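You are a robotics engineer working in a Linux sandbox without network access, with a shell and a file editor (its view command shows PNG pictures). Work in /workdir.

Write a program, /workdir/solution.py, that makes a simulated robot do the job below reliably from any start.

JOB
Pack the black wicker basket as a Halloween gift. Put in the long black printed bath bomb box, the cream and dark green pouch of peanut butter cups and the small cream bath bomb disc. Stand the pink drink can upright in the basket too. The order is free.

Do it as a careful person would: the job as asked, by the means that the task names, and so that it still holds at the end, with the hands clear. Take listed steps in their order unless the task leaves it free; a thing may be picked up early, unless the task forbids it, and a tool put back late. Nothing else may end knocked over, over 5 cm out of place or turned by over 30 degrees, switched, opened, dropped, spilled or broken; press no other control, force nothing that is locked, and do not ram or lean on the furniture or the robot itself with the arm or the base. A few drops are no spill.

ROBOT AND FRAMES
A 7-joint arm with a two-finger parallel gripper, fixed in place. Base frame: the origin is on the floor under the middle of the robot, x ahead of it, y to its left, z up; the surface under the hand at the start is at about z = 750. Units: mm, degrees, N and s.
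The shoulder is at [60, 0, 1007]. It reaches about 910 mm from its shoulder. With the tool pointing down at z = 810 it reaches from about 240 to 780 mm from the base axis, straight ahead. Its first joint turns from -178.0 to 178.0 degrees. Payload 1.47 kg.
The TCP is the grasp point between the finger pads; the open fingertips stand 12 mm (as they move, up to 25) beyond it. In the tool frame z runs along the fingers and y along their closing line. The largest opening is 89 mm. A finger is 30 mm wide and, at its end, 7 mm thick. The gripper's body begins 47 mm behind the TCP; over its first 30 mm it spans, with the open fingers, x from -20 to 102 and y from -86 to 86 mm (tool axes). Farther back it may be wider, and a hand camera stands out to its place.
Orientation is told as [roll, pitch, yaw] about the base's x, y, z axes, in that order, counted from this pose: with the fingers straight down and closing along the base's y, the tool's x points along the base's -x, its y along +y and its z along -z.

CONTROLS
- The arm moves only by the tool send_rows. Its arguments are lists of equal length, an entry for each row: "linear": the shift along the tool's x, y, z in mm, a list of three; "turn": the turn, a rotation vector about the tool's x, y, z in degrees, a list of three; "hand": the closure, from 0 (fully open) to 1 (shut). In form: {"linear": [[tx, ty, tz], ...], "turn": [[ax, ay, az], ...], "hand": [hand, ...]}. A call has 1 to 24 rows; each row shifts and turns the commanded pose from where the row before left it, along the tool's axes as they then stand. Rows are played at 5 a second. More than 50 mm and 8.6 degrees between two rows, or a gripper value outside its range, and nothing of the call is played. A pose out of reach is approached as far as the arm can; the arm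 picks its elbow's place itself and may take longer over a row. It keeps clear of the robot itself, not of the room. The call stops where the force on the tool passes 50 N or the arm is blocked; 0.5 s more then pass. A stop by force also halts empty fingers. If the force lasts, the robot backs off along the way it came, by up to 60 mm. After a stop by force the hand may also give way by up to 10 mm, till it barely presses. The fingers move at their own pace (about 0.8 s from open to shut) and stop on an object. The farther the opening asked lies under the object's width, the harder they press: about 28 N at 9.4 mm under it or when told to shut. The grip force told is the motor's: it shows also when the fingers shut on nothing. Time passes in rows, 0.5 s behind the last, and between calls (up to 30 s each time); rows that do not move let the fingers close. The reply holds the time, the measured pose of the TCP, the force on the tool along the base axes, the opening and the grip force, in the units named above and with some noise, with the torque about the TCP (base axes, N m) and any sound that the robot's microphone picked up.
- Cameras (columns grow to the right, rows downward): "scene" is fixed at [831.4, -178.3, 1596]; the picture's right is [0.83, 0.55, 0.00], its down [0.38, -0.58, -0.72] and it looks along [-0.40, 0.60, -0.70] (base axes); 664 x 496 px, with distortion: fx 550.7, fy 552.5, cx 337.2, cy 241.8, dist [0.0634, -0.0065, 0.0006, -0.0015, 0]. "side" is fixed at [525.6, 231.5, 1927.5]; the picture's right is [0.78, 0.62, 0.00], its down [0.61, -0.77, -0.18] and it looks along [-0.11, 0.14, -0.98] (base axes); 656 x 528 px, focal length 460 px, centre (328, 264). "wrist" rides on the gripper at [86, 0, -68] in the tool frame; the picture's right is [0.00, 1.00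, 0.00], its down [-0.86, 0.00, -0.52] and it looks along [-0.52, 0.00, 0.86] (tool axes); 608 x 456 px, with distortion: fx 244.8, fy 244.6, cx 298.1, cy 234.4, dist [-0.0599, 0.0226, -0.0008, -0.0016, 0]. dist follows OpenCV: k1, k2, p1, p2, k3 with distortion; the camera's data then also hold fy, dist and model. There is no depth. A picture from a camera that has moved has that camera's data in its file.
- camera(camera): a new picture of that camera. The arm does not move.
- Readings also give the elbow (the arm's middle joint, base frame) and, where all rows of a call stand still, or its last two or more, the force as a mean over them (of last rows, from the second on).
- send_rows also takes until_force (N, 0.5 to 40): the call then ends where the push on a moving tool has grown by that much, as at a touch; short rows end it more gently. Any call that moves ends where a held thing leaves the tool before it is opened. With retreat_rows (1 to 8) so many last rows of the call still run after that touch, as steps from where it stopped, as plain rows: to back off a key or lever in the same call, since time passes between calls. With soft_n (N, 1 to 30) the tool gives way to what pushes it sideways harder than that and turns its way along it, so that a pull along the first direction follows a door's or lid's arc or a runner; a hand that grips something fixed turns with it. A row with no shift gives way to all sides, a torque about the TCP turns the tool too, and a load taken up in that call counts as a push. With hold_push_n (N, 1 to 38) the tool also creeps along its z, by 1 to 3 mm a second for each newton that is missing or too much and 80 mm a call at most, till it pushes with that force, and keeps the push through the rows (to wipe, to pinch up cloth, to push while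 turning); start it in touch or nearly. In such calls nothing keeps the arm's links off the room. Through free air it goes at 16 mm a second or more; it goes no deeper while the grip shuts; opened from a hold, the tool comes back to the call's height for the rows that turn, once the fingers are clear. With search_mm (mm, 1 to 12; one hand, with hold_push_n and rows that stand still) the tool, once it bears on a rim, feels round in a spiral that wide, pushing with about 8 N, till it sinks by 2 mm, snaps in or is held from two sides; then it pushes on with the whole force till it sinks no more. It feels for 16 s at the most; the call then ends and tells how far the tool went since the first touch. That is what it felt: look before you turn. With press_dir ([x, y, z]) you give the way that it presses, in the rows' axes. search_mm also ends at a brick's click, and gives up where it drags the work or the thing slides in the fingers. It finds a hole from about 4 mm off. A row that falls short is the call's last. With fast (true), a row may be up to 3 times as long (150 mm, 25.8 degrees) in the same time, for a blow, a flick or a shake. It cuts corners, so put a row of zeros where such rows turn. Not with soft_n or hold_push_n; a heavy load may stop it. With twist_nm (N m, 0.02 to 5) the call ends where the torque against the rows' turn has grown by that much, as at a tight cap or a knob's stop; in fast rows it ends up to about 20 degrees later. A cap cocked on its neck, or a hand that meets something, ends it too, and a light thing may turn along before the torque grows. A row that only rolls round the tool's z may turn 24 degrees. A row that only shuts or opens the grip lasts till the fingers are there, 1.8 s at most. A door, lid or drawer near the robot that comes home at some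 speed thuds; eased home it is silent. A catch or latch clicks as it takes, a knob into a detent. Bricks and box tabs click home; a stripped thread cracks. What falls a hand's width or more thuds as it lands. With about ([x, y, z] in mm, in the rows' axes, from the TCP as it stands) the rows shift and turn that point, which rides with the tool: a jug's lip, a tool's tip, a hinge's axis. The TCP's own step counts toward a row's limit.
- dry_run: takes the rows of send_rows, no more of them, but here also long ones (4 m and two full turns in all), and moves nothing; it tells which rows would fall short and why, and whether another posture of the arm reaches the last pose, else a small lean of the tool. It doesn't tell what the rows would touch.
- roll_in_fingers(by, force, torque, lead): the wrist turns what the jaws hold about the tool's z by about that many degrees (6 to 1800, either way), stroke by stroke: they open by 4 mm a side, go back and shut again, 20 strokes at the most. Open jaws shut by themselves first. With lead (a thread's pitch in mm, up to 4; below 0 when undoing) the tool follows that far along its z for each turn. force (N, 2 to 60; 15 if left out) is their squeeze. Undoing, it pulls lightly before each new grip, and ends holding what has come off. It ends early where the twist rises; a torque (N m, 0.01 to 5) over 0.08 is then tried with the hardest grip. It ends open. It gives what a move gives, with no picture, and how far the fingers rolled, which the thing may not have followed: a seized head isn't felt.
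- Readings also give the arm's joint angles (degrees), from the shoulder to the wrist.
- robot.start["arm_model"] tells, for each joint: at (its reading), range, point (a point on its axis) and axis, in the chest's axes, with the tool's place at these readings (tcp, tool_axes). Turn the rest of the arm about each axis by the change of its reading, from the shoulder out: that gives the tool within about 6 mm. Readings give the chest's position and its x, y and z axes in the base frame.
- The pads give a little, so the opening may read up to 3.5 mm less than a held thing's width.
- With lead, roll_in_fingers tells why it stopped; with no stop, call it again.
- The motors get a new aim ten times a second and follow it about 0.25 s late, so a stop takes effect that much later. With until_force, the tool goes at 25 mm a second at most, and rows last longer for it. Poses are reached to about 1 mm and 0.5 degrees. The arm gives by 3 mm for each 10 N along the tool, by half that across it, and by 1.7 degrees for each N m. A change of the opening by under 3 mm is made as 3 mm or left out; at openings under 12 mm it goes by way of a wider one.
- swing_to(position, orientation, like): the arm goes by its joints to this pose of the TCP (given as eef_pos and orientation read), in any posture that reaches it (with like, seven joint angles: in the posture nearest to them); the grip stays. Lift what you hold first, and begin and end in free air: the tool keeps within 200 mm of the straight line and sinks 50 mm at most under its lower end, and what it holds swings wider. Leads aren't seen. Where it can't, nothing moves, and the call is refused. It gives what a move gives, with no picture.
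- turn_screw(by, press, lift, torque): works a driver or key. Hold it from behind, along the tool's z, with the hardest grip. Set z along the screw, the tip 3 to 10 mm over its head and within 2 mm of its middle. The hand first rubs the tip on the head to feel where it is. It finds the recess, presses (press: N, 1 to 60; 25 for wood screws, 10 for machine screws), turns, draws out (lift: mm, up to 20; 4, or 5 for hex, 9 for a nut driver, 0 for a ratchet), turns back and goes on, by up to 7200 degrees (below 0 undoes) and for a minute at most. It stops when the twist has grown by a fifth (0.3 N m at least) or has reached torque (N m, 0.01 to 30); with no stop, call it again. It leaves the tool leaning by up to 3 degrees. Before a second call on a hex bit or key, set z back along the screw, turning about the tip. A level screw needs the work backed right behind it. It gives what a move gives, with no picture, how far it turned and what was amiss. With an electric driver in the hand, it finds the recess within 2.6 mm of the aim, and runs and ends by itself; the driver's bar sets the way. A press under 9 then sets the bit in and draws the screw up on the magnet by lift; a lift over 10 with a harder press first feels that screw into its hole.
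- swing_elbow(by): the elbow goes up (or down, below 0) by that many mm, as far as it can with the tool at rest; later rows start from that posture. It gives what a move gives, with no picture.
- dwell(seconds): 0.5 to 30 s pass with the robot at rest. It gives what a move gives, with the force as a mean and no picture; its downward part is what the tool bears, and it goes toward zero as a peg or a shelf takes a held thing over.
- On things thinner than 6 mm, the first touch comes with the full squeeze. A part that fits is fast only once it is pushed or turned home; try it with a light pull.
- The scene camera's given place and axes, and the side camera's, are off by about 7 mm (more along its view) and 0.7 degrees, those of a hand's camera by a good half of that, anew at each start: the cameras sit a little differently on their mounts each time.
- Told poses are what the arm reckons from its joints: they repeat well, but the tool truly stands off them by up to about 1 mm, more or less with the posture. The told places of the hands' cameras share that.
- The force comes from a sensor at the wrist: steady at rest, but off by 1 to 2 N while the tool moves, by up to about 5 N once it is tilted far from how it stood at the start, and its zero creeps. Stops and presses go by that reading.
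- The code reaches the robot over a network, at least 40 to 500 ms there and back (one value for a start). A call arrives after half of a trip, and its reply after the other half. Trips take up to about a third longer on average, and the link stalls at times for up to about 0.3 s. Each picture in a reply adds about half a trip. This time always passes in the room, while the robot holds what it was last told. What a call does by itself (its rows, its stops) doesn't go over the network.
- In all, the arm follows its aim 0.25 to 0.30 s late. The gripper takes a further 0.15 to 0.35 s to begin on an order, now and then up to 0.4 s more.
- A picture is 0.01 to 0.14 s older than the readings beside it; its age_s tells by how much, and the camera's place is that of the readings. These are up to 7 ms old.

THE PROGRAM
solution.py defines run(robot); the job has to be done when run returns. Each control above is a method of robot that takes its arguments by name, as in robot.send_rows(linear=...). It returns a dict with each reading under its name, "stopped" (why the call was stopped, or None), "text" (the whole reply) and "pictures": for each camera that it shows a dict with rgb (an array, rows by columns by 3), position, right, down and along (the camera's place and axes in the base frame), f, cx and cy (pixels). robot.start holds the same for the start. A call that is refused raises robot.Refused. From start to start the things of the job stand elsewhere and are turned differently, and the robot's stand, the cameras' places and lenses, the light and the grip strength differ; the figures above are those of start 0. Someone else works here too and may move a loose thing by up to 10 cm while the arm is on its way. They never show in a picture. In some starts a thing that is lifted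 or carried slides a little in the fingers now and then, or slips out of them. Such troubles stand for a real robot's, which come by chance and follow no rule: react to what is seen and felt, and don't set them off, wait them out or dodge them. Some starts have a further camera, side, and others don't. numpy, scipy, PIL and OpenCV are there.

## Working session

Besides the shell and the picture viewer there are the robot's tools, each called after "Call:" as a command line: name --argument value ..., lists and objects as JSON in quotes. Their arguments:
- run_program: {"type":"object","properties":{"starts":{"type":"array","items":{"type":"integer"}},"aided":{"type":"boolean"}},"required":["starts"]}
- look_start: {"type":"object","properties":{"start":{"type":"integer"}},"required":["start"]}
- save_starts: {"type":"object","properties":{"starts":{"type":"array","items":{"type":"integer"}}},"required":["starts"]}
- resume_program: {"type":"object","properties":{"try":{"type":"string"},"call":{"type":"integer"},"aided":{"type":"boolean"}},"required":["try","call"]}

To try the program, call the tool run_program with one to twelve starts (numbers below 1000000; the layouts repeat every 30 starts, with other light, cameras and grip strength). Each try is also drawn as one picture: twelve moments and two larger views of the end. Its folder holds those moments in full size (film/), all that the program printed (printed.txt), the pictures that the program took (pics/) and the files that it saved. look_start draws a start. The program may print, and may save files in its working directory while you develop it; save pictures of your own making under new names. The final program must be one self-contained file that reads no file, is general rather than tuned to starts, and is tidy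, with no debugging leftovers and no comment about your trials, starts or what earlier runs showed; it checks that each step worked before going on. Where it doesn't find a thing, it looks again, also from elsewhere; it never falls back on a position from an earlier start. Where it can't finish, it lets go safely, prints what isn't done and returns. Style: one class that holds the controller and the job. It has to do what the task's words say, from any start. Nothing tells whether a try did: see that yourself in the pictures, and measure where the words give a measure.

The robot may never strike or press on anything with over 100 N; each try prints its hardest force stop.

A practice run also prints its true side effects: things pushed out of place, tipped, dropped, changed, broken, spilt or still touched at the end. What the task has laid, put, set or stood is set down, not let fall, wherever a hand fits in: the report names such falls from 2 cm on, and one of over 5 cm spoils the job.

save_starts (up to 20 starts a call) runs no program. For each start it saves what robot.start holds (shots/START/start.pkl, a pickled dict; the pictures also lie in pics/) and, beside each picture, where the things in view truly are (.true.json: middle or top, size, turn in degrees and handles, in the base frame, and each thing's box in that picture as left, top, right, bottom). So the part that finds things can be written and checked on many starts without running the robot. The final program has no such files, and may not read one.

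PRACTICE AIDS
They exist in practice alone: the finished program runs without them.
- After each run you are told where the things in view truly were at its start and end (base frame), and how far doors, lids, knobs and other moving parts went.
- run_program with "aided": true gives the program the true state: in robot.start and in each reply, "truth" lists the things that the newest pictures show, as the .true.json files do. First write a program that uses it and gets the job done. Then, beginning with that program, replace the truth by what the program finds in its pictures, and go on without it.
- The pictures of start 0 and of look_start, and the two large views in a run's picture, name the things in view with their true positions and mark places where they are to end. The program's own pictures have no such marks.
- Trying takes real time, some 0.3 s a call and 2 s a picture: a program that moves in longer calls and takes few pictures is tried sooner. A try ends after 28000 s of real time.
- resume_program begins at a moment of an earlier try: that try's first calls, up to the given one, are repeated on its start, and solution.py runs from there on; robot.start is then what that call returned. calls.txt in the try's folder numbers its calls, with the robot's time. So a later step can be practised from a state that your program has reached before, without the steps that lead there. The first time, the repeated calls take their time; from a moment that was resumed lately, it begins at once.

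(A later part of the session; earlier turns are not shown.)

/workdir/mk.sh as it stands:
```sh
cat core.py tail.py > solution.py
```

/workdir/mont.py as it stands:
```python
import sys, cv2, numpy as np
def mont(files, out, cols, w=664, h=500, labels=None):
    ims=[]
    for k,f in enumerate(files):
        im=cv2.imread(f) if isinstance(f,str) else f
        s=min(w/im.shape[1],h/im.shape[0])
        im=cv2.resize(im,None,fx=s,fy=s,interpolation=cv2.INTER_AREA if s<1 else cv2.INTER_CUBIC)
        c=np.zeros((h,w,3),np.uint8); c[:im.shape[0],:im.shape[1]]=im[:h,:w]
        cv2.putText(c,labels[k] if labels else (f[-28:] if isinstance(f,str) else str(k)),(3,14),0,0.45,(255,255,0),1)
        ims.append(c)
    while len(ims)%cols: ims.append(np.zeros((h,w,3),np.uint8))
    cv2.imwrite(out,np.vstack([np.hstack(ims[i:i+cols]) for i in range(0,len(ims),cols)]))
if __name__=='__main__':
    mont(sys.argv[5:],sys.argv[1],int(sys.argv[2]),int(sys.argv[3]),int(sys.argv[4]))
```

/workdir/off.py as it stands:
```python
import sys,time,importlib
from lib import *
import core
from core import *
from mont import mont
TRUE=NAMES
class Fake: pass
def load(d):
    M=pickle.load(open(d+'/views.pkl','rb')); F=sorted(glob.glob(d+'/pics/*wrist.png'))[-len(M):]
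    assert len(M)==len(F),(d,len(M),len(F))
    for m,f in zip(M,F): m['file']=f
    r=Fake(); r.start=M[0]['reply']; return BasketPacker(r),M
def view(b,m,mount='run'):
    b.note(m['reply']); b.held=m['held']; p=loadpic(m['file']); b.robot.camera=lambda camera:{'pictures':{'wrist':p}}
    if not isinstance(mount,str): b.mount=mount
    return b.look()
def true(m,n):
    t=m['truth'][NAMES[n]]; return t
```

Call:
run_program --starts '[200,201,202,203,204,205,206,207,208,209,210,211]' --aided false

```text
start 200: the program ran to its end; ended at 295 s after 124 calls; force stops 0; side effects: none; picture: runs/049_start200/film.png
truly, at the start (base frame, mm): black bath bomb box middle [730.0, 435.0, 804.0], turned 107.0 degrees; boo basket middle [484.0, 244.0, 846.0], turned 135.0 degrees; pouch of peanut butter cups middle [845.0, 55.0, 847.0], turned -56.0 degrees; drink can middle [316.0, 480.0, 807.0], turned -24.0 degrees; basket top [484.0, 244.0, 756.0], turned 135.0 degrees; bath bomb disc middle [210.0, 575.0, 773.0], turned 126.0 degrees
truly, at the end (base frame, mm): black bath bomb box middle [470.0, 234.0, 810.0], turned -54.0 degrees; boo basket middle [484.0, 244.0, 846.0], turned 135.0 degrees; pouch of peanut butter cups middle [586.0, 229.0, 847.0]; drink can middle [476.0, 335.0, 813.0], turned 20.0 degrees; basket top [484.0, 244.0, 756.0], turned 135.0 degrees; bath bomb disc middle [391.0, 253.0, 779.0], turned -45.0 degrees; bath bomb box flap middle [545.0, 132.0, 809.0], turned to -0.0 degrees (shut 0.0, open 150.0)
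truly, parts that move: ink pad lid turns from 0 (shut) to 180 (open) degrees: 180 at the start, 180 to 180 on the way, 180 at the end; kitchen scale tare button slides from 0 (shut) to 2 (open) mm: -0 at the start, -0 to -0 on the way, -0 at the end; bath bomb box flap turns from 0 (shut) to 150 (open) degrees: 0 at the start, 0 to 0 on the way, -0 at the end; pumpkin lamp button slides from 0 (shut) to 2 (open) mm: -0 at the start, -0 to -0 on the way, -0 at the end
The basket is packed.

start 201: the program ran to its end; ended at 291 s after 125 calls; force stops 0; side effects: none; picture: runs/049_start201/film.png
truly, at the start (base frame, mm): black bath bomb box middle [628.0, -604.0, 804.0], turned -179.0 degrees; boo basket middle [350.0, -449.0, 846.0], turned 45.0 degrees; pouch of peanut butter cups middle [211.0, -751.0, 847.0], turned 53.0 degrees; drink can middle [641.0, -365.0, 807.0], turned -158.0 degrees; basket top [350.0, -449.0, 756.0], turned 45.0 degrees; bath bomb disc middle [566.0, -144.0, 773.0], turned 177.0 degrees
truly, at the end (base frame, mm): black bath bomb box middle [346.0, -432.0, 810.0], turned -144.0 degrees; boo basket middle [350.0, -449.0, 846.0], turned 45.0 degrees; pouch of peanut butter cups middle [354.0, -531.0, 851.0]; drink can middle [431.0, -447.0, 813.0], turned -123.0 degrees; basket top [350.0, -449.0, 756.0], turned 45.0 degrees; bath bomb disc middle [368.0, -343.0, 779.0], turned 135.0 degrees; bath bomb box flap middle [243.0, -507.0, 809.0], turned to 0.0 degrees (shut 0.0, open 150.0)
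truly, parts that move: bath bomb box flap turns from 0 (shut) to 150 (open) degrees: 0 at the start, 0 to 0 on the way, 0 at the end; ink pad lid turns from 0 (shut) to 180 (open) degrees: 180 at the start, 180 to 180 on the way, 180 at the end
The basket is packed.

start 202: the program ran to its end; ended at 390 s after 164 calls; force stops 0; side effects: none; picture: runs/049_start202/film.png
truly, at the start (base frame, mm): black bath bomb box middle [832.0, -59.0, 804.0], turned 135.0 degrees; boo basket middle [415.0, -120.0, 846.0], turned 90.0 degrees; pouch of peanut butter cups middle [512.0, -436.0, 847.0], turned 87.0 degrees; drink can middle [743.0, 125.0, 807.0], turned -53.0 degrees; basket top [415.0, -120.0, 756.0], turned 90.0 degrees; bath bomb disc middle [352.0, 228.0, 773.0], turned 119.0 degrees
truly, at the end (base frame, mm): black bath bomb box middle [398.0, -113.0, 810.0], turned 81.0 degrees; boo basket middle [415.0, -120.0, 846.0], turned 90.0 degrees; pouch of peanut butter cups middle [457.0, -180.0, 851.0]; drink can middle [476.0, -54.0, 813.0], turned -81.0 degrees; basket top [415.0, -120.0, 756.0], turned 90.0 degrees; bath bomb disc middle [364.0, -41.0, 779.0], turned 90.0 degrees; bath bomb box flap middle [418.0, 12.0, 809.0], turned to 0.0 degrees (shut 0.0, open 150.0)
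truly, parts that move: bath bomb box flap turns from 0 (shut) to 150 (open) degrees: 0 at the start, 0 to 0 on the way, 0 at the end; ink pad lid turns from 0 (shut) to 180 (open) degrees: 180 at the start, 180 to 180 on the way, 180 at the end
Setback: stopped in row 4: the held thing left the tool; the commanded pose is now the measured one.
The basket is packed.

start 203: the program ran to its end; ended at 262 s after 124 calls; force stops 0; side effects: none; picture: runs/049_start203/film.png
truly, at the start (base frame, mm): black bath bomb box middle [609.0, 571.0, 804.0], turned 37.0 degrees; boo basket middle [449.0, 279.0, 846.0], turned 135.0 degrees; pouch of peanut butter cups middle [810.0, 62.0, 847.0], turned -10.0 degrees; drink can middle [281.0, 544.0, 807.0], turned 129.0 degrees; basket top [449.0, 279.0, 756.0], turned 135.0 degrees; bath bomb disc middle [96.0, 649.0, 773.0], turned -28.0 degrees
truly, at the end (base frame, mm): black bath bomb box middle [436.0, 267.0, 810.0], turned -54.0 degrees; boo basket middle [449.0, 279.0, 846.0], turned 135.0 degrees; pouch of peanut butter cups middle [517.0, 282.0, 851.0]; drink can middle [439.0, 376.0, 813.0], turned 129.0 degrees; basket top [449.0, 279.0, 756.0], turned 135.0 degrees; bath bomb disc middle [341.0, 322.0, 779.0], turned -45.0 degrees; bath bomb box flap middle [511.0, 164.0, 809.0], turned to 0.0 degrees (shut 0.0, open 150.0)
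truly, parts that move: ink pad lid turns from 0 (shut) to 180 (open) degrees: 180 at the start, 180 to 180 on the way, 180 at the end; kitchen scale tare button slides from 0 (shut) to 2 (open) mm: -0 at the start, -0 to -0 on the way, -0 at the end; bath bomb box flap turns from 0 (shut) to 150 (open) degrees: 0 at the start, 0 to 0 on the way, 0 at the end; pumpkin lamp button slides from 0 (shut) to 2 (open) mm: -0 at the start, -0 to -0 on the way, -0 at the end
The basket is packed.

start 204: the program ran to its end; ended at 264 s after 124 calls; force stops 0; side effects: none; picture: runs/049_start204/film.png
truly, at the start (base frame, mm): black bath bomb box middle [646.0, 460.0, 804.0], turned 178.0 degrees; boo basket middle [414.0, 244.0, 846.0], turned 135.0 degrees; pouch of peanut butter cups middle [760.0, 51.0, 847.0], turned -74.0 degrees; drink can middle [95.0, 544.0, 807.0], turned -67.0 degrees; basket top [414.0, 244.0, 756.0], turned 135.0 degrees; bath bomb disc middle [276.0, 585.0, 773.0], turned -17.0 degrees; bath bomb box flap middle [519.0, 465.0, 803.0], turned to 0.0 degrees (shut 0.0, open 150.0)
truly, at the end (base frame, mm): black bath bomb box middle [399.0, 231.0, 810.0], turned -54.0 degrees; boo basket middle [414.0, 244.0, 846.0], turned 135.0 degrees; pouch of peanut butter cups middle [497.0, 245.0, 851.0]; drink can middle [408.0, 333.0, 813.0], turned -127.0 degrees; basket top [414.0, 244.0, 756.0], turned 135.0 degrees; bath bomb disc middle [306.0, 268.0, 779.0], turned 15.0 degrees; bath bomb box flap middle [474.0, 129.0, 809.0], turned to 0.0 degrees (shut 0.0, open 150.0)
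truly, parts that move: bath bomb box flap turns from 0 (shut) to 150 (open) degrees: 0 at the start, 0 to 0 on the way, 0 at the end; ink pad lid turns from 0 (shut) to 180 (open) degrees: 180 at the start, 180 to 180 on the way, 180 at the end; kitchen scale tare button slides from 0 (shut) to 2 (open) mm: -0 at the start, -0 to -0 on the way, -0 at the end
The basket is packed.

start 205: the program ran to its end; ended at 602 s after 297 calls; force stops 0; side effects: none; picture: runs/049_start205/film.png
truly, at the start (base frame, mm): black bath bomb box middle [660.0, 538.0, 804.0], turned 30.0 degrees; boo basket middle [414.0, 315.0, 846.0], turned 135.0 degrees; pouch of peanut butter cups middle [707.0, 178.0, 847.0], turned 83.0 degrees; drink can middle [421.0, 742.0, 807.0], turned 102.0 degrees; basket top [414.0, 315.0, 756.0], turned 135.0 degrees; bath bomb disc middle [216.0, 512.0, 773.0], turned -39.0 degrees
truly, at the end (base frame, mm): black bath bomb box middle [401.0, 303.0, 810.0], turned 126.0 degrees; boo basket middle [414.0, 315.0, 846.0], turned 135.0 degrees; pouch of peanut butter cups middle [525.0, 320.0, 851.0]; drink can middle [410.0, 400.0, 813.0], turned 74.0 degrees; basket top [414.0, 315.0, 756.0], turned 135.0 degrees; bath bomb disc middle [309.0, 335.0, 779.0], turned -120.0 degrees; bath bomb box flap middle [326.0, 405.0, 809.0], turned to 0.0 degrees (shut 0.0, open 150.0)
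truly, parts that move: ink pad lid turns from 0 (shut) to 180 (open) degrees: 180 at the start, 180 to 180 on the way, 180 at the end; bath bomb box flap turns from 0 (shut) to 150 (open) degrees: 0 at the start, 0 to 0 on the way, 0 at the end; pumpkin lamp button slides from 0 (shut) to 2 (open) mm: -0 at the start, -0 to -0 on the way, -0 at the end
Setback: stopped in row 18: the held thing left the tool; the commanded pose is now the measured one.
Setback: there is no way to set the bath bomb disc down.
Setback: there is no way to set the bath bomb disc down.
Setback: the drink can is not where it was.
The basket is packed.

start 206: the program ran to its end; ended at 483 s after 209 calls; force stops 0; side effects: none; picture: runs/049_start206/film.png
truly, at the start (base frame, mm): black bath bomb box middle [603.0, 513.0, 804.0], turned -84.0 degrees; boo basket middle [414.0, 244.0, 846.0], turned 135.0 degrees; pouch of peanut butter cups middle [750.0, 77.0, 847.0], turned -19.0 degrees; drink can middle [231.0, 480.0, 807.0], turned -148.0 degrees; basket top [414.0, 244.0, 756.0], turned 135.0 degrees; bath bomb disc middle [149.0, 558.0, 773.0], turned 153.0 degrees
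truly, at the end (base frame, mm): black bath bomb box middle [400.0, 227.0, 810.0], turned 127.0 degrees; boo basket middle [414.0, 244.0, 846.0], turned 135.0 degrees; pouch of peanut butter cups middle [488.0, 224.0, 851.0]; drink can middle [408.0, 327.0, 813.0], turned -130.0 degrees; basket top [414.0, 244.0, 756.0], turned 135.0 degrees; bath bomb disc middle [317.0, 249.0, 764.0], turned 54.0 degrees; bath bomb box flap middle [324.0, 328.0, 809.0], turned to 0.0 degrees (shut 0.0, open 150.0)
truly, parts that move: bath bomb box flap turns from 0 (shut) to 150 (open) degrees: 0 at the start, 0 to 0 on the way, 0 at the end; ink pad lid turns from 0 (shut) to 180 (open) degrees: 180 at the start, 180 to 180 on the way, 180 at the end; pumpkin lamp button slides from 0 (shut) to 2 (open) mm: -0 at the start, -0 to -0 on the way, -0 at the end
Setback: stopped in row 10: the held thing left the tool; the commanded pose is now the measured one.
Setback: stopped in row 6: the held thing left the tool; the commanded pose is now the measured one.
The basket is packed.

start 207: the program ran to its end; ended at 263 s after 124 calls; force stops 0; side effects: none; picture: runs/049_start207/film.png
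truly, at the start (base frame, mm): black bath bomb box middle [696.0, 176.0, 804.0], turned -114.0 degrees; boo basket middle [415.0, 80.0, 846.0], turned 90.0 degrees; pouch of peanut butter cups middle [571.0, -294.0, 847.0], turned 21.0 degrees; drink can middle [461.0, 367.0, 807.0], turned -90.0 degrees; basket top [415.0, 80.0, 756.0], turned 90.0 degrees; bath bomb disc middle [593.0, 356.0, 773.0], turned -44.0 degrees
truly, at the end (base frame, mm): black bath bomb box middle [399.0, 79.0, 810.0], turned 81.0 degrees; boo basket middle [415.0, 80.0, 846.0], turned 90.0 degrees; pouch of peanut butter cups middle [454.0, 6.0, 851.0]; drink can middle [469.0, 148.0, 813.0], turned 30.0 degrees; basket top [415.0, 80.0, 756.0], turned 90.0 degrees; bath bomb disc middle [365.0, 157.0, 779.0], turned -90.0 degrees; bath bomb box flap middle [419.0, 204.0, 809.0], turned to 0.0 degrees (shut 0.0, open 150.0)
truly, parts that move: bath bomb box flap turns from 0 (shut) to 150 (open) degrees: 0 at the start, 0 to 0 on the way, 0 at the end; ink pad lid turns from 0 (shut) to 180 (open) degrees: 180 at the start, 180 to 180 on the way, 180 at the end
The basket is packed.

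start 208: the program ran to its end; ended at 325 s after 125 calls; force stops 0; side effects: none; picture: runs/049_start208/film.png
truly, at the start (base frame, mm): black bath bomb box middle [585.0, 540.0, 804.0], turned -14.0 degrees; boo basket middle [414.0, 315.0, 846.0], turned 135.0 degrees; pouch of peanut butter cups middle [830.0, 231.0, 847.0], turned -169.0 degrees; drink can middle [230.0, 583.0, 807.0], turned 16.0 degrees; basket top [414.0, 315.0, 756.0], turned 135.0 degrees; bath bomb disc middle [133.0, 614.0, 773.0], turned 64.0 degrees
truly, at the end (base frame, mm): black bath bomb box middle [402.0, 304.0, 810.0], turned -54.0 degrees; boo basket middle [414.0, 315.0, 846.0], turned 135.0 degrees; pouch of peanut butter cups middle [502.0, 307.0, 851.0]; drink can middle [409.0, 405.0, 813.0], turned -29.0 degrees; basket top [414.0, 315.0, 756.0], turned 135.0 degrees; bath bomb disc middle [314.0, 336.0, 779.0], turned -120.0 degrees; bath bomb box flap middle [477.0, 202.0, 809.0], turned to 0.0 degrees (shut 0.0, open 150.0)
truly, parts that move: bath bomb box flap turns from 0 (shut) to 150 (open) degrees: 0 at the start, 0 to 0 on the way, 0 at the end; ink pad lid turns from 0 (shut) to 180 (open) degrees: 180 at the start, 180 to 180 on the way, 180 at the end
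The basket is packed.

start 209: the program ran to its end; ended at 284 s after 127 calls; force stops 0; side effects: none; picture: runs/049_start209/film.png
truly, at the start (base frame, mm): black bath bomb box middle [801.0, 169.0, 804.0], turned -42.0 degrees; boo basket middle [415.0, 80.0, 846.0], turned 90.0 degrees; pouch of peanut butter cups middle [528.0, -421.0, 847.0], turned 98.0 degrees; drink can middle [304.0, 322.0, 807.0], turned -3.0 degrees; basket top [415.0, 80.0, 756.0], turned 90.0 degrees; bath bomb disc middle [517.0, 405.0, 773.0], turned 39.0 degrees
truly, at the end (base frame, mm): black bath bomb box middle [398.0, 79.0, 810.0], turned 81.0 degrees; boo basket middle [415.0, 80.0, 846.0], turned 90.0 degrees; pouch of peanut butter cups middle [470.0, 23.0, 847.0]; drink can middle [475.0, 150.0, 813.0], turned 67.0 degrees; basket top [415.0, 80.0, 756.0], turned 90.0 degrees; bath bomb disc middle [364.0, 161.0, 779.0], turned -90.0 degrees; bath bomb box flap middle [418.0, 204.0, 809.0], turned to 0.0 degrees (shut 0.0, open 150.0)
truly, parts that move: pumpkin lamp button slides from 0 (shut) to 2 (open) mm: -0 at the start, -0 to -0 on the way, -0 at the end; bath bomb box flap turns from 0 (shut) to 150 (open) degrees: 0 at the start, 0 to 0 on the way, 0 at the end; ink pad lid turns from 0 (shut) to 180 (open) degrees: 180 at the start, 180 to 180 on the way, 180 at the end
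The basket is packed.

start 210: the program ran to its end; ended at 438 s after 213 calls; force stops 0; side effects: none; picture: runs/049_start210/film.png
truly, at the start (base frame, mm): black bath bomb box middle [653.0, 571.0, 804.0], turned -157.0 degrees; boo basket middle [449.0, 350.0, 846.0], turned 135.0 degrees; pouch of peanut butter cups middle [696.0, 200.0, 847.0], turned 36.0 degrees; drink can middle [434.0, 744.0, 807.0], turned 9.0 degrees; basket top [449.0, 350.0, 756.0], turned 135.0 degrees; bath bomb disc middle [130.0, 675.0, 773.0], turned 111.0 degrees
truly, at the end (base frame, mm): black bath bomb box middle [434.0, 342.0, 810.0], turned -54.0 degrees; boo basket middle [449.0, 350.0, 846.0], turned 135.0 degrees; pouch of peanut butter cups middle [538.0, 346.0, 851.0]; drink can middle [443.0, 437.0, 813.0], turned 9.0 degrees; basket top [449.0, 350.0, 756.0], turned 135.0 degrees; bath bomb disc middle [385.0, 323.0, 764.0], turned -99.0 degrees; bath bomb box flap middle [508.0, 239.0, 809.0], turned to 0.0 degrees (shut 0.0, open 150.0)
truly, parts that move: bath bomb box flap turns from 0 (shut) to 150 (open) degrees: 0 at the start, 0 to 0 on the way, 0 at the end; ink pad lid turns from 0 (shut) to 180 (open) degrees: 180 at the start, 180 to 180 on the way, 180 at the end; pumpkin lamp button slides from 0 (shut) to 2 (open) mm: -0 at the start, -0 to -0 on the way, -0 at the end
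Setback: stopped in row 24: the held thing left the tool; the commanded pose is now the measured one.
Setback: the bath bomb disc had to be moved on the table first.
The basket is packed.

start 211: the program ran to its end; ended at 412 s after 196 calls; force stops 0; side effects: none; picture: runs/049_start211/film.png
truly, at the start (base frame, mm): black bath bomb box middle [706.0, -207.0, 804.0], turned 104.0 degrees; boo basket middle [465.0, -170.0, 846.0], turned 90.0 degrees; pouch of peanut butter cups middle [616.0, -646.0, 847.0], turned 56.0 degrees; drink can middle [716.0, 159.0, 807.0], turned -104.0 degrees; basket top [465.0, -170.0, 756.0], turned 90.0 degrees; bath bomb disc middle [582.0, 158.0, 773.0], turned -148.0 degrees
truly, at the end (base frame, mm): black bath bomb box middle [449.0, -158.0, 810.0], turned 81.0 degrees; boo basket middle [465.0, -170.0, 846.0], turned 90.0 degrees; pouch of peanut butter cups middle [503.0, -253.0, 851.0]; drink can middle [521.0, -94.0, 813.0], turned -118.0 degrees; basket top [465.0, -170.0, 756.0], turned 90.0 degrees; bath bomb disc middle [412.0, -97.0, 779.0], turned -91.0 degrees; bath bomb box flap middle [468.0, -33.0, 809.0], turned to 0.0 degrees (shut 0.0, open 150.0)
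truly, parts that move: bath bomb box flap turns from 0 (shut) to 150 (open) degrees: 0 at the start, 0 to 0 on the way, 0 at the end; ink pad lid turns from 0 (shut) to 180 (open) degrees: 180 at the start, 180 to 180 on the way, 180 at the end; pumpkin lamp button slides from 0 (shut) to 2 (open) mm: -0 at the start, -0 to -0 on the way, -0 at the end
Setback: the bath bomb box had to be moved on the table first.
Setback: the bath bomb disc was not found.
The basket is packed.
```

View /workdir/runs/049_start205/film.png

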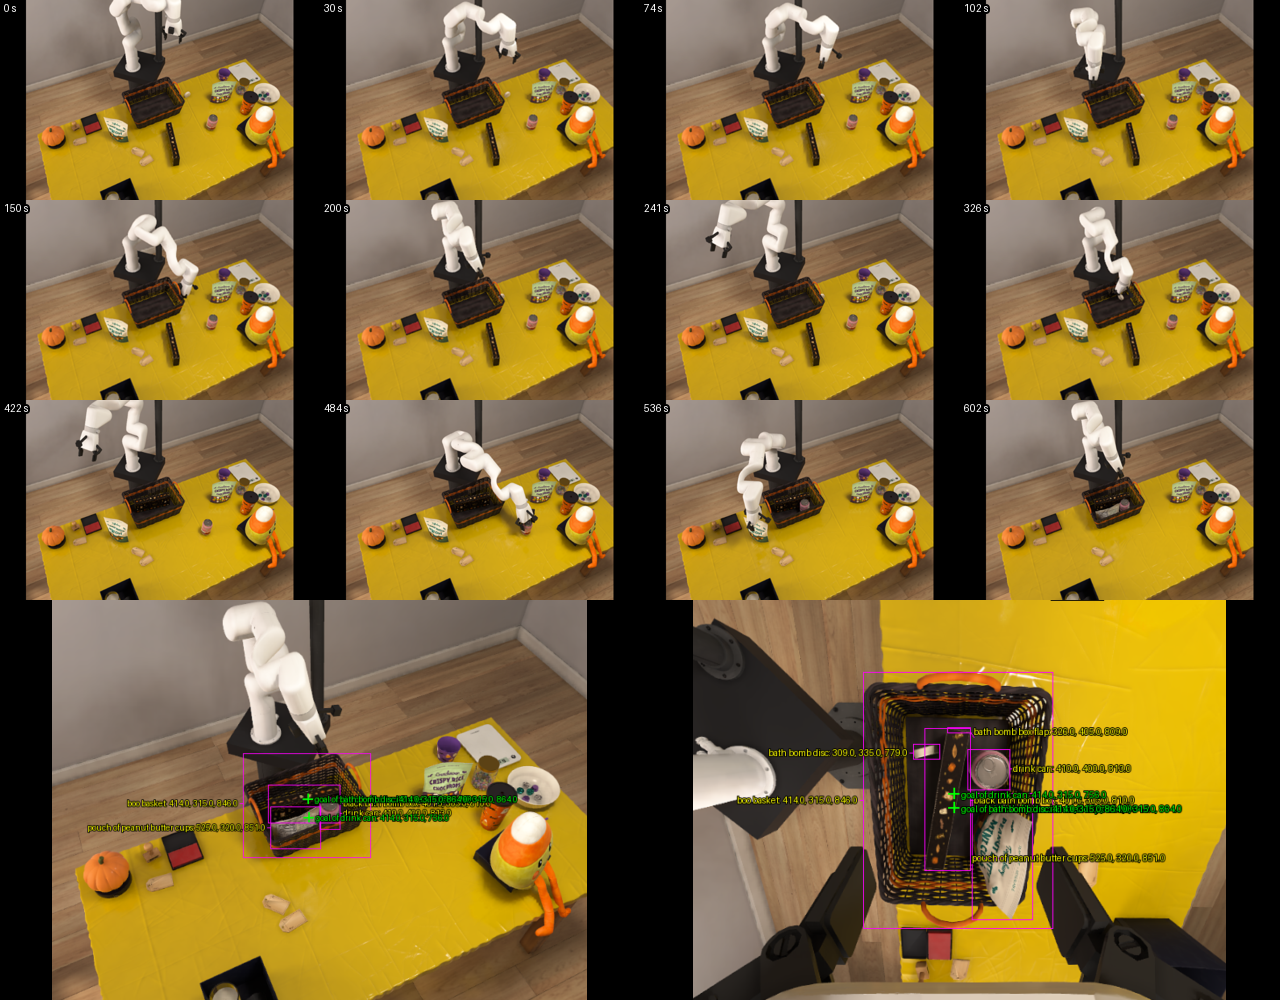

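View /workdir/runs/049_start210/film.png

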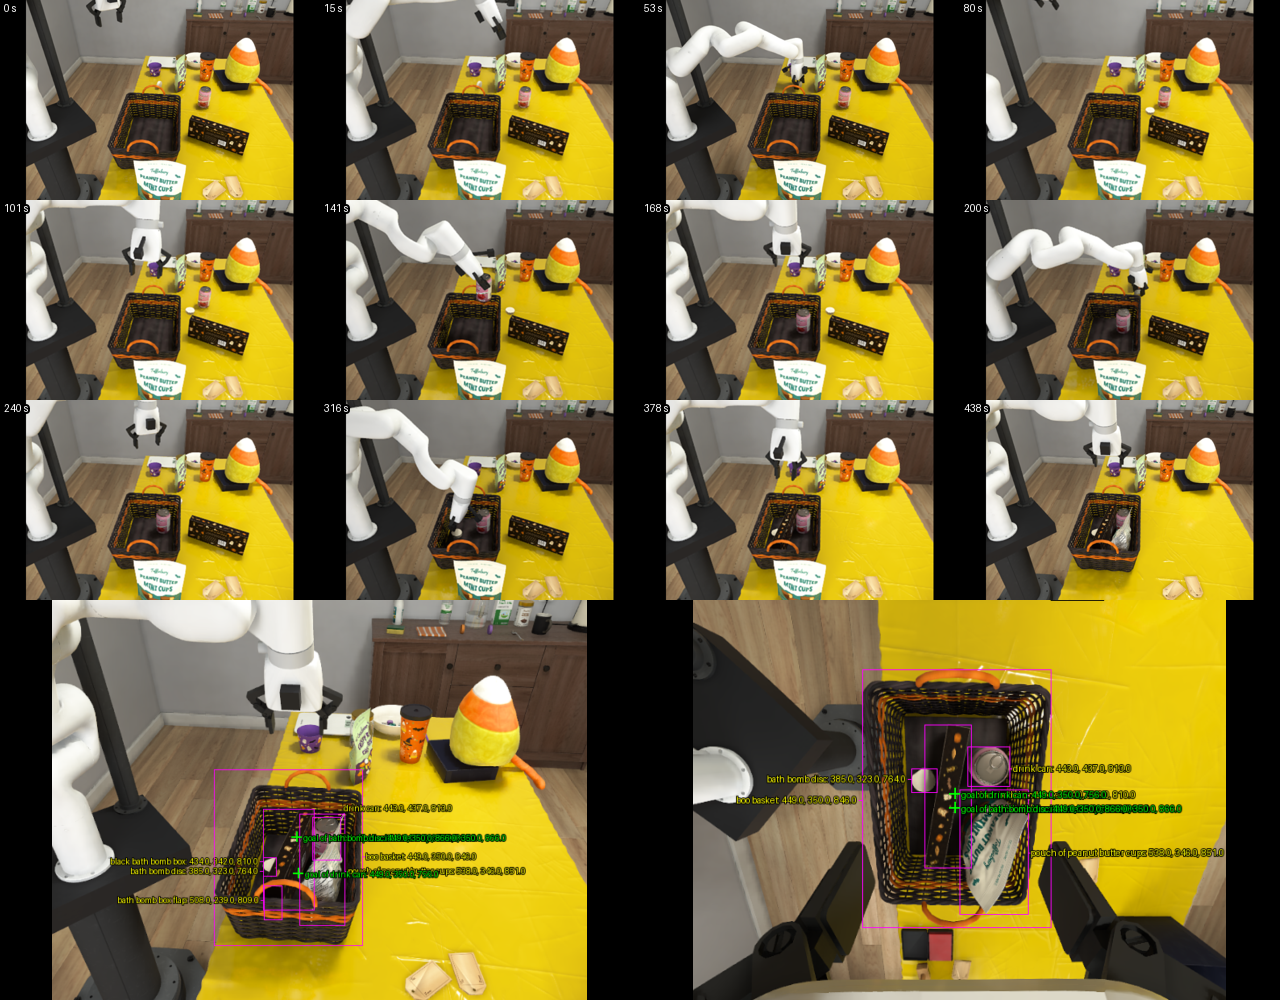

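```bash
cd /workdir; ls runs/049_start205 runs/049_start205/film; head -5 runs/049_start205/calls.txt | cut -c1-200; cat pic.py; cat st.py
```

```text
runs/049_start205:
calls.txt
film
film.png
pics
printed.txt
solution.py

runs/049_start205/film:
00_0s.png
01_30s.png
02_74s.png
03_102s.png
04_150s.png
05_200s.png
06_241s.png
07_326s.png
08_422s.png
09_484s.png
10_536s.png
11_602s.png
1 3.2 s swing_to
2 3.5 s camera
3 3.8 s camera
4 6.5 s swing_to
5 6.7 s camera
import sys,glob,pickle
from mont import mont
import core
out=[]
for a in sys.argv[1:]:
    if ':' in a:
        d,ns=a.split(':'); d='runs/'+d
        M=pickle.load(open(d+'/views.pkl','rb')); F=sorted(glob.glob(d+'/pics/*wrist.png'))[-len(M):]
        for n in ns.split(','):
            if n[0]=='f': out+=glob.glob(d+'/film/%02d_*'%int(n[1:]))
            else: out.append(F[min(range(len(M)),key=lambda k:abs(M[k]['n']-int(n)))])
    else: out.append(a)
mont(out,'v/a.png',min(len(out),3),520,390)
from off import *
import os
def state(run, call):
    """The planner's state after the survey that ends at this log call (things from the program's own finds)."""
    f='cache/%s_%d.pkl'%(run,call); b,M=load('runs/'+run); k=max(i for i,m in enumerate(M) if m['n']<=call); b.mount=M[-1]['mount']
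    b.M=M; b.k=k; b.truth=M[k]['truth']
    if not os.path.exists(f):
        V=[view(b,m) for m in M[k-11:k-1]]; B=[view(b,m) for m in M[k-1:k+1]]
        b.map_table(V); b.basket=M[k]['basket']; b.things={n:t for n,t in M[k]['things'].items() if t.inside}
        for n in SLOTS:
            if n not in b.things:
                b.last_seen[n]=np.array(b.truth[NAMES[n]]['centre']); t=b.find(n,V)
                if t: b.things[n]=t
        b.map_clutter(V); pickle.dump((b.table,b.clutter,b.basket,b.things,b.last_seen),open(f,'wb'))
    b.table,b.clutter,b.basket,b.things,b.last_seen=pickle.load(open(f,'rb')); return b
def top(b,extra=()):
    im=np.full(MAP_X.shape+(3,),60,np.uint8); im[b.table]=(60,200,230); c=b.clutter>0; im[c]=np.clip(255-(b.clutter[c]-750),0,255)[:,None]*[1,.3,.3]
    for t in [b.basket,*b.things.values(),*extra]:
        cv2.polylines(im,[cv2.convexHull(to_cells(np.concatenate(parts_of(t))))],True,(0,0,0) if t.name=='basket' else (0,0,255),1)
    cv2.circle(im,tuple(map(int,to_cells(SHOULDER))),3,(255,255,255),-1)
    for r in (720,850): cv2.circle(im,tuple(map(int,to_cells(SHOULDER))),int(r/CELL),(255,255,255),1)
    return im[::-1][40:-40,100:]
```

```bash
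cd /workdir; cp core.py final_v7.py; sh mk.sh
```

```text
(no output)
```

Call:
run_program --starts '[205,211,212,213,214,215,216,217,218,219,220,221]' --aided true

```text
start 205: the program ran to its end; ended at 365 s after 181 calls; force stops 0; side effects: none; picture: runs/050_start205/film.png
truly, at the start (base frame, mm): black bath bomb box middle [660.0, 538.0, 804.0], turned 30.0 degrees; boo basket middle [414.0, 315.0, 846.0], turned 135.0 degrees; pouch of peanut butter cups middle [707.0, 178.0, 847.0], turned 83.0 degrees; drink can middle [421.0, 742.0, 807.0], turned 102.0 degrees; basket top [414.0, 315.0, 756.0], turned 135.0 degrees; bath bomb disc middle [216.0, 512.0, 773.0], turned -39.0 degrees
truly, at the end (base frame, mm): black bath bomb box middle [404.0, 302.0, 810.0], turned 127.0 degrees; boo basket middle [414.0, 315.0, 846.0], turned 135.0 degrees; pouch of peanut butter cups middle [507.0, 310.0, 851.0]; drink can middle [412.0, 405.0, 813.0], turned 108.0 degrees; basket top [414.0, 315.0, 756.0], turned 135.0 degrees; bath bomb disc middle [309.0, 337.0, 779.0], turned -165.0 degrees; bath bomb box flap middle [328.0, 404.0, 809.0], turned to 0.0 degrees (shut 0.0, open 150.0)
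truly, parts that move: ink pad lid turns from 0 (shut) to 180 (open) degrees: 180 at the start, 180 to 180 on the way, 180 at the end; bath bomb box flap turns from 0 (shut) to 150 (open) degrees: 0 at the start, 0 to 0 on the way, 0 at the end; pumpkin lamp button slides from 0 (shut) to 2 (open) mm: -0 at the start, -0 to -0 on the way, -0 at the end
Setback: stopped in row 7: the held thing left the tool; the commanded pose is now the mea
Setback: the arm fell short of a pose.
The basket is packed.

start 211: the program ran to its end; ended at 277 s after 124 calls; force stops 0; side effects: none; picture: runs/050_start211/film.png
truly, at the start (base frame, mm): black bath bomb box middle [706.0, -207.0, 804.0], turned 104.0 degrees; boo basket middle [465.0, -170.0, 846.0], turned 90.0 degrees; pouch of peanut butter cups middle [616.0, -646.0, 847.0], turned 56.0 degrees; drink can middle [716.0, 159.0, 807.0], turned -104.0 degrees; basket top [465.0, -170.0, 756.0], turned 90.0 degrees; bath bomb disc middle [582.0, 158.0, 773.0], turned -148.0 degrees
truly, at the end (base frame, mm): black bath bomb box middle [448.0, -164.0, 810.0], turned 81.0 degrees; boo basket middle [465.0, -170.0, 846.0], turned 90.0 degrees; pouch of peanut butter cups middle [507.0, -245.0, 851.0]; drink can middle [522.0, -103.0, 813.0], turned -119.0 degrees; basket top [465.0, -170.0, 756.0], turned 90.0 degrees; bath bomb disc middle [412.0, -98.0, 779.0], turned -104.0 degrees; bath bomb box flap middle [468.0, -39.0, 809.0], turned to 0.0 degrees (shut 0.0, open 150.0)
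truly, parts that move: bath bomb box flap turns from 0 (shut) to 150 (open) degrees: 0 at the start, 0 to 0 on the way, 0 at the end; ink pad lid turns from 0 (shut) to 180 (open) degrees: 180 at the start, 180 to 180 on the way, 180 at the end; pumpkin lamp button slides from 0 (shut) to 2 (open) mm: -0 at the start, -0 to -0 on the way, -0 at the end
The basket is packed.

start 212: the program ran to its end; ended at 401 s after 156 calls; force stops 0; side effects: none; picture: runs/050_start212/film.png
truly, at the start (base frame, mm): black bath bomb box middle [578.0, 571.0, 804.0], turned -24.0 degrees; boo basket middle [449.0, 279.0, 846.0], turned 135.0 degrees; pouch of peanut butter cups middle [735.0, 137.0, 847.0], turned -53.0 degrees; drink can middle [185.0, 515.0, 807.0], turned 11.0 degrees; basket top [449.0, 279.0, 756.0], turned 135.0 degrees; bath bomb disc middle [158.0, 415.0, 773.0], turned 162.0 degrees
truly, at the end (base frame, mm): black bath bomb box middle [438.0, 264.0, 810.0], turned -54.0 degrees; boo basket middle [449.0, 279.0, 846.0], turned 135.0 degrees; pouch of peanut butter cups middle [517.0, 269.0, 851.0]; drink can middle [448.0, 360.0, 813.0], turned -34.0 degrees; basket top [449.0, 279.0, 756.0], turned 135.0 degrees; bath bomb disc middle [347.0, 292.0, 779.0], turned 45.0 degrees; bath bomb box flap middle [513.0, 161.0, 809.0], turned to 0.0 degrees (shut 0.0, open 150.0)
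truly, parts that move: bath bomb box flap turns from 0 (shut) to 150 (open) degrees: 0 at the start, 0 to 0 on the way, 0 at the end; ink pad lid turns from 0 (shut) to 180 (open) degrees: 180 at the start, 180 to 180 on the way, 180 at the end; kitchen scale tare button slides from 0 (shut) to 2 (open) mm: -0 at the start, -0 to -0 on the way, -0 at the end
Setback: the drink can is not where it was.
The basket is packed.

start 213: the program ran to its end; ended at 284 s after 126 calls; force stops 0; side effects: none; picture: runs/050_start213/film.png
truly, at the start (base frame, mm): black bath bomb box middle [829.0, 120.0, 804.0], turned 1.0 degrees; boo basket middle [415.0, 80.0, 846.0], turned 90.0 degrees; pouch of peanut butter cups middle [606.0, -325.0, 847.0], turned 108.0 degrees; drink can middle [714.0, 397.0, 807.0], turned 4.0 degrees; basket top [415.0, 80.0, 756.0], turned 90.0 degrees; bath bomb disc middle [362.0, 546.0, 773.0], turned -9.0 degrees; ink pad middle [384.0, -360.0, 757.0], turned 90.0 degrees
truly, at the end (base frame, mm): black bath bomb box middle [397.0, 67.0, 810.0], turned 81.0 degrees; boo basket middle [415.0, 80.0, 846.0], turned 90.0 degrees; pouch of peanut butter cups middle [475.0, 8.0, 851.0]; drink can middle [473.0, 153.0, 813.0], turned -26.0 degrees; basket top [415.0, 80.0, 756.0], turned 90.0 degrees; bath bomb disc middle [352.0, 166.0, 779.0], turned 180.0 degrees; bath bomb box flap middle [418.0, 193.0, 809.0], turned to 0.0 degrees (shut 0.0, open 150.0)
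truly, parts that move: pumpkin lamp button slides from 0 (shut) to 2 (open) mm: -0 at the start, -0 to -0 on the way, -0 at the end; bath bomb box flap turns from 0 (shut) to 150 (open) degrees: 0 at the start, 0 to 0 on the way, 0 at the end; ink pad lid turns from 0 (shut) to 180 (open) degrees: 180 at the start, 180 to 180 on the way, 180 at the end
The basket is packed.

start 214: the program ran to its end; ended at 262 s after 125 calls; force stops 0; side effects: none; picture: runs/050_start214/film.png
truly, at the start (base frame, mm): black bath bomb box middle [678.0, 507.0, 804.0], turned 47.0 degrees; boo basket middle [414.0, 244.0, 846.0], turned 135.0 degrees; pouch of peanut butter cups middle [818.0, 149.0, 847.0], turned 75.0 degrees; drink can middle [349.0, 580.0, 807.0], turned -73.0 degrees; basket top [414.0, 244.0, 756.0], turned 135.0 degrees; bath bomb disc middle [174.0, 468.0, 773.0], turned -77.0 degrees
truly, at the end (base frame, mm): black bath bomb box middle [402.0, 229.0, 810.0], turned 126.0 degrees; boo basket middle [414.0, 244.0, 846.0], turned 135.0 degrees; pouch of peanut butter cups middle [510.0, 228.0, 848.0]; drink can middle [410.0, 329.0, 813.0], turned -90.0 degrees; basket top [414.0, 244.0, 756.0], turned 135.0 degrees; bath bomb disc middle [309.0, 255.0, 779.0], turned -135.0 degrees; bath bomb box flap middle [327.0, 331.0, 809.0], turned to 0.0 degrees (shut 0.0, open 150.0)
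truly, parts that move: ink pad lid turns from 0 (shut) to 180 (open) degrees: 180 at the start, 180 to 180 on the way, 180 at the end; bath bomb box flap turns from 0 (shut) to 150 (open) degrees: 0 at the start, 0 to 0 on the way, 0 at the end
The basket is packed.

start 215: the program ran to its end; ended at 258 s after 125 calls; force stops 0; side effects: none; picture: runs/050_start215/film.png
truly, at the start (base frame, mm): black bath bomb box middle [434.0, 668.0, 804.0], turned -83.0 degrees; boo basket middle [414.0, 315.0, 846.0], turned 135.0 degrees; pouch of peanut butter cups middle [797.0, 160.0, 847.0], turned 131.0 degrees; drink can middle [91.0, 470.0, 807.0], turned 123.0 degrees; basket top [414.0, 315.0, 756.0], turned 135.0 degrees; bath bomb disc middle [127.0, 608.0, 773.0], turned 163.0 degrees
truly, at the end (base frame, mm): black bath bomb box middle [398.0, 310.0, 810.0], turned -54.0 degrees; boo basket middle [414.0, 315.0, 846.0], turned 135.0 degrees; pouch of peanut butter cups middle [497.0, 310.0, 849.0]; drink can middle [412.0, 401.0, 813.0], turned 63.0 degrees; basket top [414.0, 315.0, 756.0], turned 135.0 degrees; bath bomb disc middle [309.0, 327.0, 779.0], turned 45.0 degrees; bath bomb box flap middle [472.0, 207.0, 809.0], turned to 0.0 degrees (shut 0.0, open 150.0)
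truly, parts that move: bath bomb box flap turns from 0 (shut) to 150 (open) degrees: 0 at the start, 0 to 0 on the way, 0 at the end; ink pad lid turns from 0 (shut) to 180 (open) degrees: 180 at the start, 180 to 180 on the way, 180 at the end; pumpkin lamp button slides from 0 (shut) to 2 (open) mm: -0 at the start, -0 to -0 on the way, -0 at the end
The basket is packed.

start 216: the program ran to its end; ended at 244 s after 124 calls; force stops 0; side effects: none; picture: runs/050_start216/film.png
truly, at the start (base frame, mm): black bath bomb box middle [617.0, 472.0, 804.0], turned -102.0 degrees; boo basket middle [414.0, 244.0, 846.0], turned 135.0 degrees; pouch of peanut butter cups middle [838.0, 41.0, 847.0], turned -78.0 degrees; drink can middle [395.0, 635.0, 807.0], turned -143.0 degrees; basket top [414.0, 244.0, 756.0], turned 135.0 degrees; bath bomb disc middle [146.0, 426.0, 773.0], turned -178.0 degrees
truly, at the end (base frame, mm): black bath bomb box middle [398.0, 235.0, 810.0], turned -54.0 degrees; boo basket middle [414.0, 244.0, 846.0], turned 135.0 degrees; pouch of peanut butter cups middle [507.0, 224.0, 851.0]; drink can middle [407.0, 330.0, 813.0], turned -157.0 degrees; basket top [414.0, 244.0, 756.0], turned 135.0 degrees; bath bomb disc middle [323.0, 259.0, 779.0], turned 133.0 degrees; bath bomb box flap middle [473.0, 133.0, 809.0], turned to 0.0 degrees (shut 0.0, open 150.0)
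truly, parts that move: bath bomb box flap turns from 0 (shut) to 150 (open) degrees: 0 at the start, 0 to 0 on the way, 0 at the end; ink pad lid turns from 0 (shut) to 180 (open) degrees: 180 at the start, 180 to 180 on the way, 180 at the end; pumpkin lamp button slides from 0 (shut) to 2 (open) mm: -0 at the start, -0 to -0 on the way, -0 at the end
The basket is packed.

start 217: the program ran to its end; ended at 255 s after 126 calls; force stops 0; side effects: none; picture: runs/050_start217/film.png
truly, at the start (base frame, mm): black bath bomb box middle [691.0, 482.0, 804.0], turned 91.0 degrees; boo basket middle [414.0, 244.0, 846.0], turned 135.0 degrees; pouch of peanut butter cups middle [772.0, 64.0, 847.0], turned -172.0 degrees; drink can middle [83.0, 416.0, 807.0], turned 108.0 degrees; basket top [414.0, 244.0, 756.0], turned 135.0 degrees; bath bomb disc middle [105.0, 546.0, 773.0], turned -100.0 degrees
truly, at the end (base frame, mm): black bath bomb box middle [401.0, 235.0, 810.0], turned -53.0 degrees; boo basket middle [414.0, 244.0, 846.0], turned 135.0 degrees; pouch of peanut butter cups middle [489.0, 228.0, 851.0]; drink can middle [408.0, 339.0, 813.0], turned 49.0 degrees; basket top [414.0, 244.0, 756.0], turned 135.0 degrees; bath bomb disc middle [326.0, 258.0, 779.0], turned 137.0 degrees
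truly, parts that move: ink pad lid turns from 0 (shut) to 180 (open) degrees: 180 at the start, 180 to 180 on the way, 180 at the end; bath bomb box flap turns from 0 (shut) to 150 (open) degrees: 0 at the start, 0 to 0 on the way, 0 at the end; pumpkin lamp button slides from 0 (shut) to 2 (open) mm: -0 at the start, -0 to -0 on the way, -0 at the end
The basket is packed.

start 218: the program ran to its end; ended at 260 s after 125 calls; force stops 0; side effects: none; picture: runs/050_start218/film.png
truly, at the start (base frame, mm): black bath bomb box middle [790.0, -140.0, 804.0], turned 37.0 degrees; boo basket middle [415.0, -120.0, 846.0], turned 90.0 degrees; pouch of peanut butter cups middle [384.0, -402.0, 847.0], turned 171.0 degrees; drink can middle [394.0, 344.0, 807.0], turned -123.0 degrees; basket top [415.0, -120.0, 756.0], turned 90.0 degrees; bath bomb disc middle [337.0, 226.0, 773.0], turned 41.0 degrees
truly, at the end (base frame, mm): black bath bomb box middle [400.0, -117.0, 810.0], turned -99.0 degrees; boo basket middle [415.0, -120.0, 846.0], turned 90.0 degrees; pouch of peanut butter cups middle [457.0, -190.0, 851.0]; drink can middle [480.0, -47.0, 813.0], turned -168.0 degrees; basket top [415.0, -120.0, 756.0], turned 90.0 degrees; bath bomb disc middle [366.0, -43.0, 779.0], turned 76.0 degrees
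truly, parts that move: bath bomb box flap turns from 0 (shut) to 150 (open) degrees: 0 at the start, 0 to 0 on the way, 0 at the end; ink pad lid turns from 0 (shut) to 180 (open) degrees: 180 at the start, 180 to 180 on the way, 180 at the end
The basket is packed.

start 219: the program ran to its end; ended at 262 s after 129 calls; force stops 0; side effects: none; picture: runs/050_start219/film.png
truly, at the start (base frame, mm): black bath bomb box middle [657.0, -483.0, 804.0], turned 49.0 degrees; boo basket middle [350.0, -237.0, 846.0], turned 45.0 degrees; pouch of peanut butter cups middle [184.0, -627.0, 847.0], turned 175.0 degrees; drink can middle [711.0, -135.0, 807.0], turned 10.0 degrees; basket top [350.0, -237.0, 756.0], turned 45.0 degrees; bath bomb disc middle [466.0, 22.0, 773.0], turned 152.0 degrees
truly, at the end (base frame, mm): black bath bomb box middle [341.0, -226.0, 810.0], turned 36.0 degrees; boo basket middle [350.0, -237.0, 846.0], turned 45.0 degrees; pouch of peanut butter cups middle [350.0, -354.0, 850.0]; drink can middle [441.0, -232.0, 813.0], turned -35.0 degrees; basket top [350.0, -237.0, 756.0], turned 45.0 degrees; bath bomb disc middle [363.0, -149.0, 779.0], turned 46.0 degrees; bath bomb box flap middle [444.0, -152.0, 809.0], turned to 0.0 degrees (shut 0.0, open 150.0)
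truly, parts that move: bath bomb box flap turns from 0 (shut) to 150 (open) degrees: 0 at the start, 0 to 0 on the way, 0 at the end; pumpkin lamp button slides from 0 (shut) to 2 (open) mm: -0 at the start, -0 to -0 on the way, -0 at the end; ink pad lid turns from 0 (shut) to 180 (open) degrees: 180 at the start, 180 to 180 on the way, 180 at the end
The basket is packed.

start 220: the program ran to its end; ended at 370 s after 156 calls; force stops 0; side effects: none; picture: runs/050_start220/film.png
truly, at the start (base frame, mm): black bath bomb box middle [648.0, 70.0, 804.0], turned -114.0 degrees; boo basket middle [415.0, -120.0, 846.0], turned 90.0 degrees; pouch of peanut butter cups middle [620.0, -568.0, 847.0], turned 77.0 degrees; drink can middle [679.0, 326.0, 807.0], turned 122.0 degrees; basket top [415.0, -120.0, 756.0], turned 90.0 degrees; bath bomb disc middle [340.0, 401.0, 773.0], turned -111.0 degrees; pouch of crispy chocolates middle [550.0, 365.0, 845.0], turned 78.0 degrees
truly, at the end (base frame, mm): black bath bomb box middle [400.0, -128.0, 810.0], turned -99.0 degrees; boo basket middle [415.0, -120.0, 846.0], turned 90.0 degrees; pouch of peanut butter cups middle [454.0, -205.0, 851.0]; drink can middle [477.0, -46.0, 813.0], turned 108.0 degrees; basket top [415.0, -120.0, 756.0], turned 90.0 degrees; bath bomb disc middle [353.0, -34.0, 779.0], turned 0.0 degrees; bath bomb box flap middle [379.0, -253.0, 809.0], turned to 0.0 degrees (shut 0.0, open 150.0)
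truly, parts that move: bath bomb box flap turns from 0 (shut) to 150 (open) degrees: 0 at the start, 0 to 0 on the way, 0 at the end; kitchen scale tare button slides from 0 (shut) to 2 (open) mm: -0 at the start, -0 to -0 on the way, -0 at the end; ink pad lid turns from 0 (shut) to 180 (open) degrees: 180 at the start, 180 to 180 on the way, 180 at the end; pumpkin lamp button slides from 0 (shut) to 2 (open) mm: -0 at the start, -0 to -0 on the way, -0 at the end
Setback: the drink can is not where it was.
The basket is packed.

start 221: the program ran to its end; ended at 325 s after 163 calls; force stops 0; side effects: none; picture: runs/050_start221/film.png
truly, at the start (base frame, mm): black bath bomb box middle [637.0, -456.0, 804.0], turned 132.0 degrees; boo basket middle [279.0, -308.0, 846.0], turned 45.0 degrees; pouch of peanut butter cups middle [99.0, -744.0, 847.0], turned 135.0 degrees; drink can middle [551.0, -214.0, 807.0], turned -14.0 degrees; basket top [279.0, -308.0, 756.0], turned 45.0 degrees; bath bomb disc middle [523.0, 51.0, 773.0], turned 76.0 degrees
truly, at the end (base frame, mm): black bath bomb box middle [268.0, -294.0, 810.0], turned 36.0 degrees; boo basket middle [279.0, -308.0, 846.0], turned 45.0 degrees; pouch of peanut butter cups middle [289.0, -412.0, 851.0]; drink can middle [365.0, -303.0, 813.0], turned -43.0 degrees; basket top [279.0, -308.0, 756.0], turned 45.0 degrees; bath bomb disc middle [293.0, -218.0, 779.0], turned 44.0 degrees; bath bomb box flap middle [370.0, -220.0, 809.0], turned to 0.0 degrees (shut 0.0, open 150.0)
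truly, parts that move: bath bomb box flap turns from 0 (shut) to 150 (open) degrees: 0 at the start, 0 to 0 on the way, 0 at the end; ink pad lid turns from 0 (shut) to 180 (open) degrees: 180 at the start, 180 to 180 on the way, 180 at the end
Setback: the drink can is not where it was.
The basket is packed.
```

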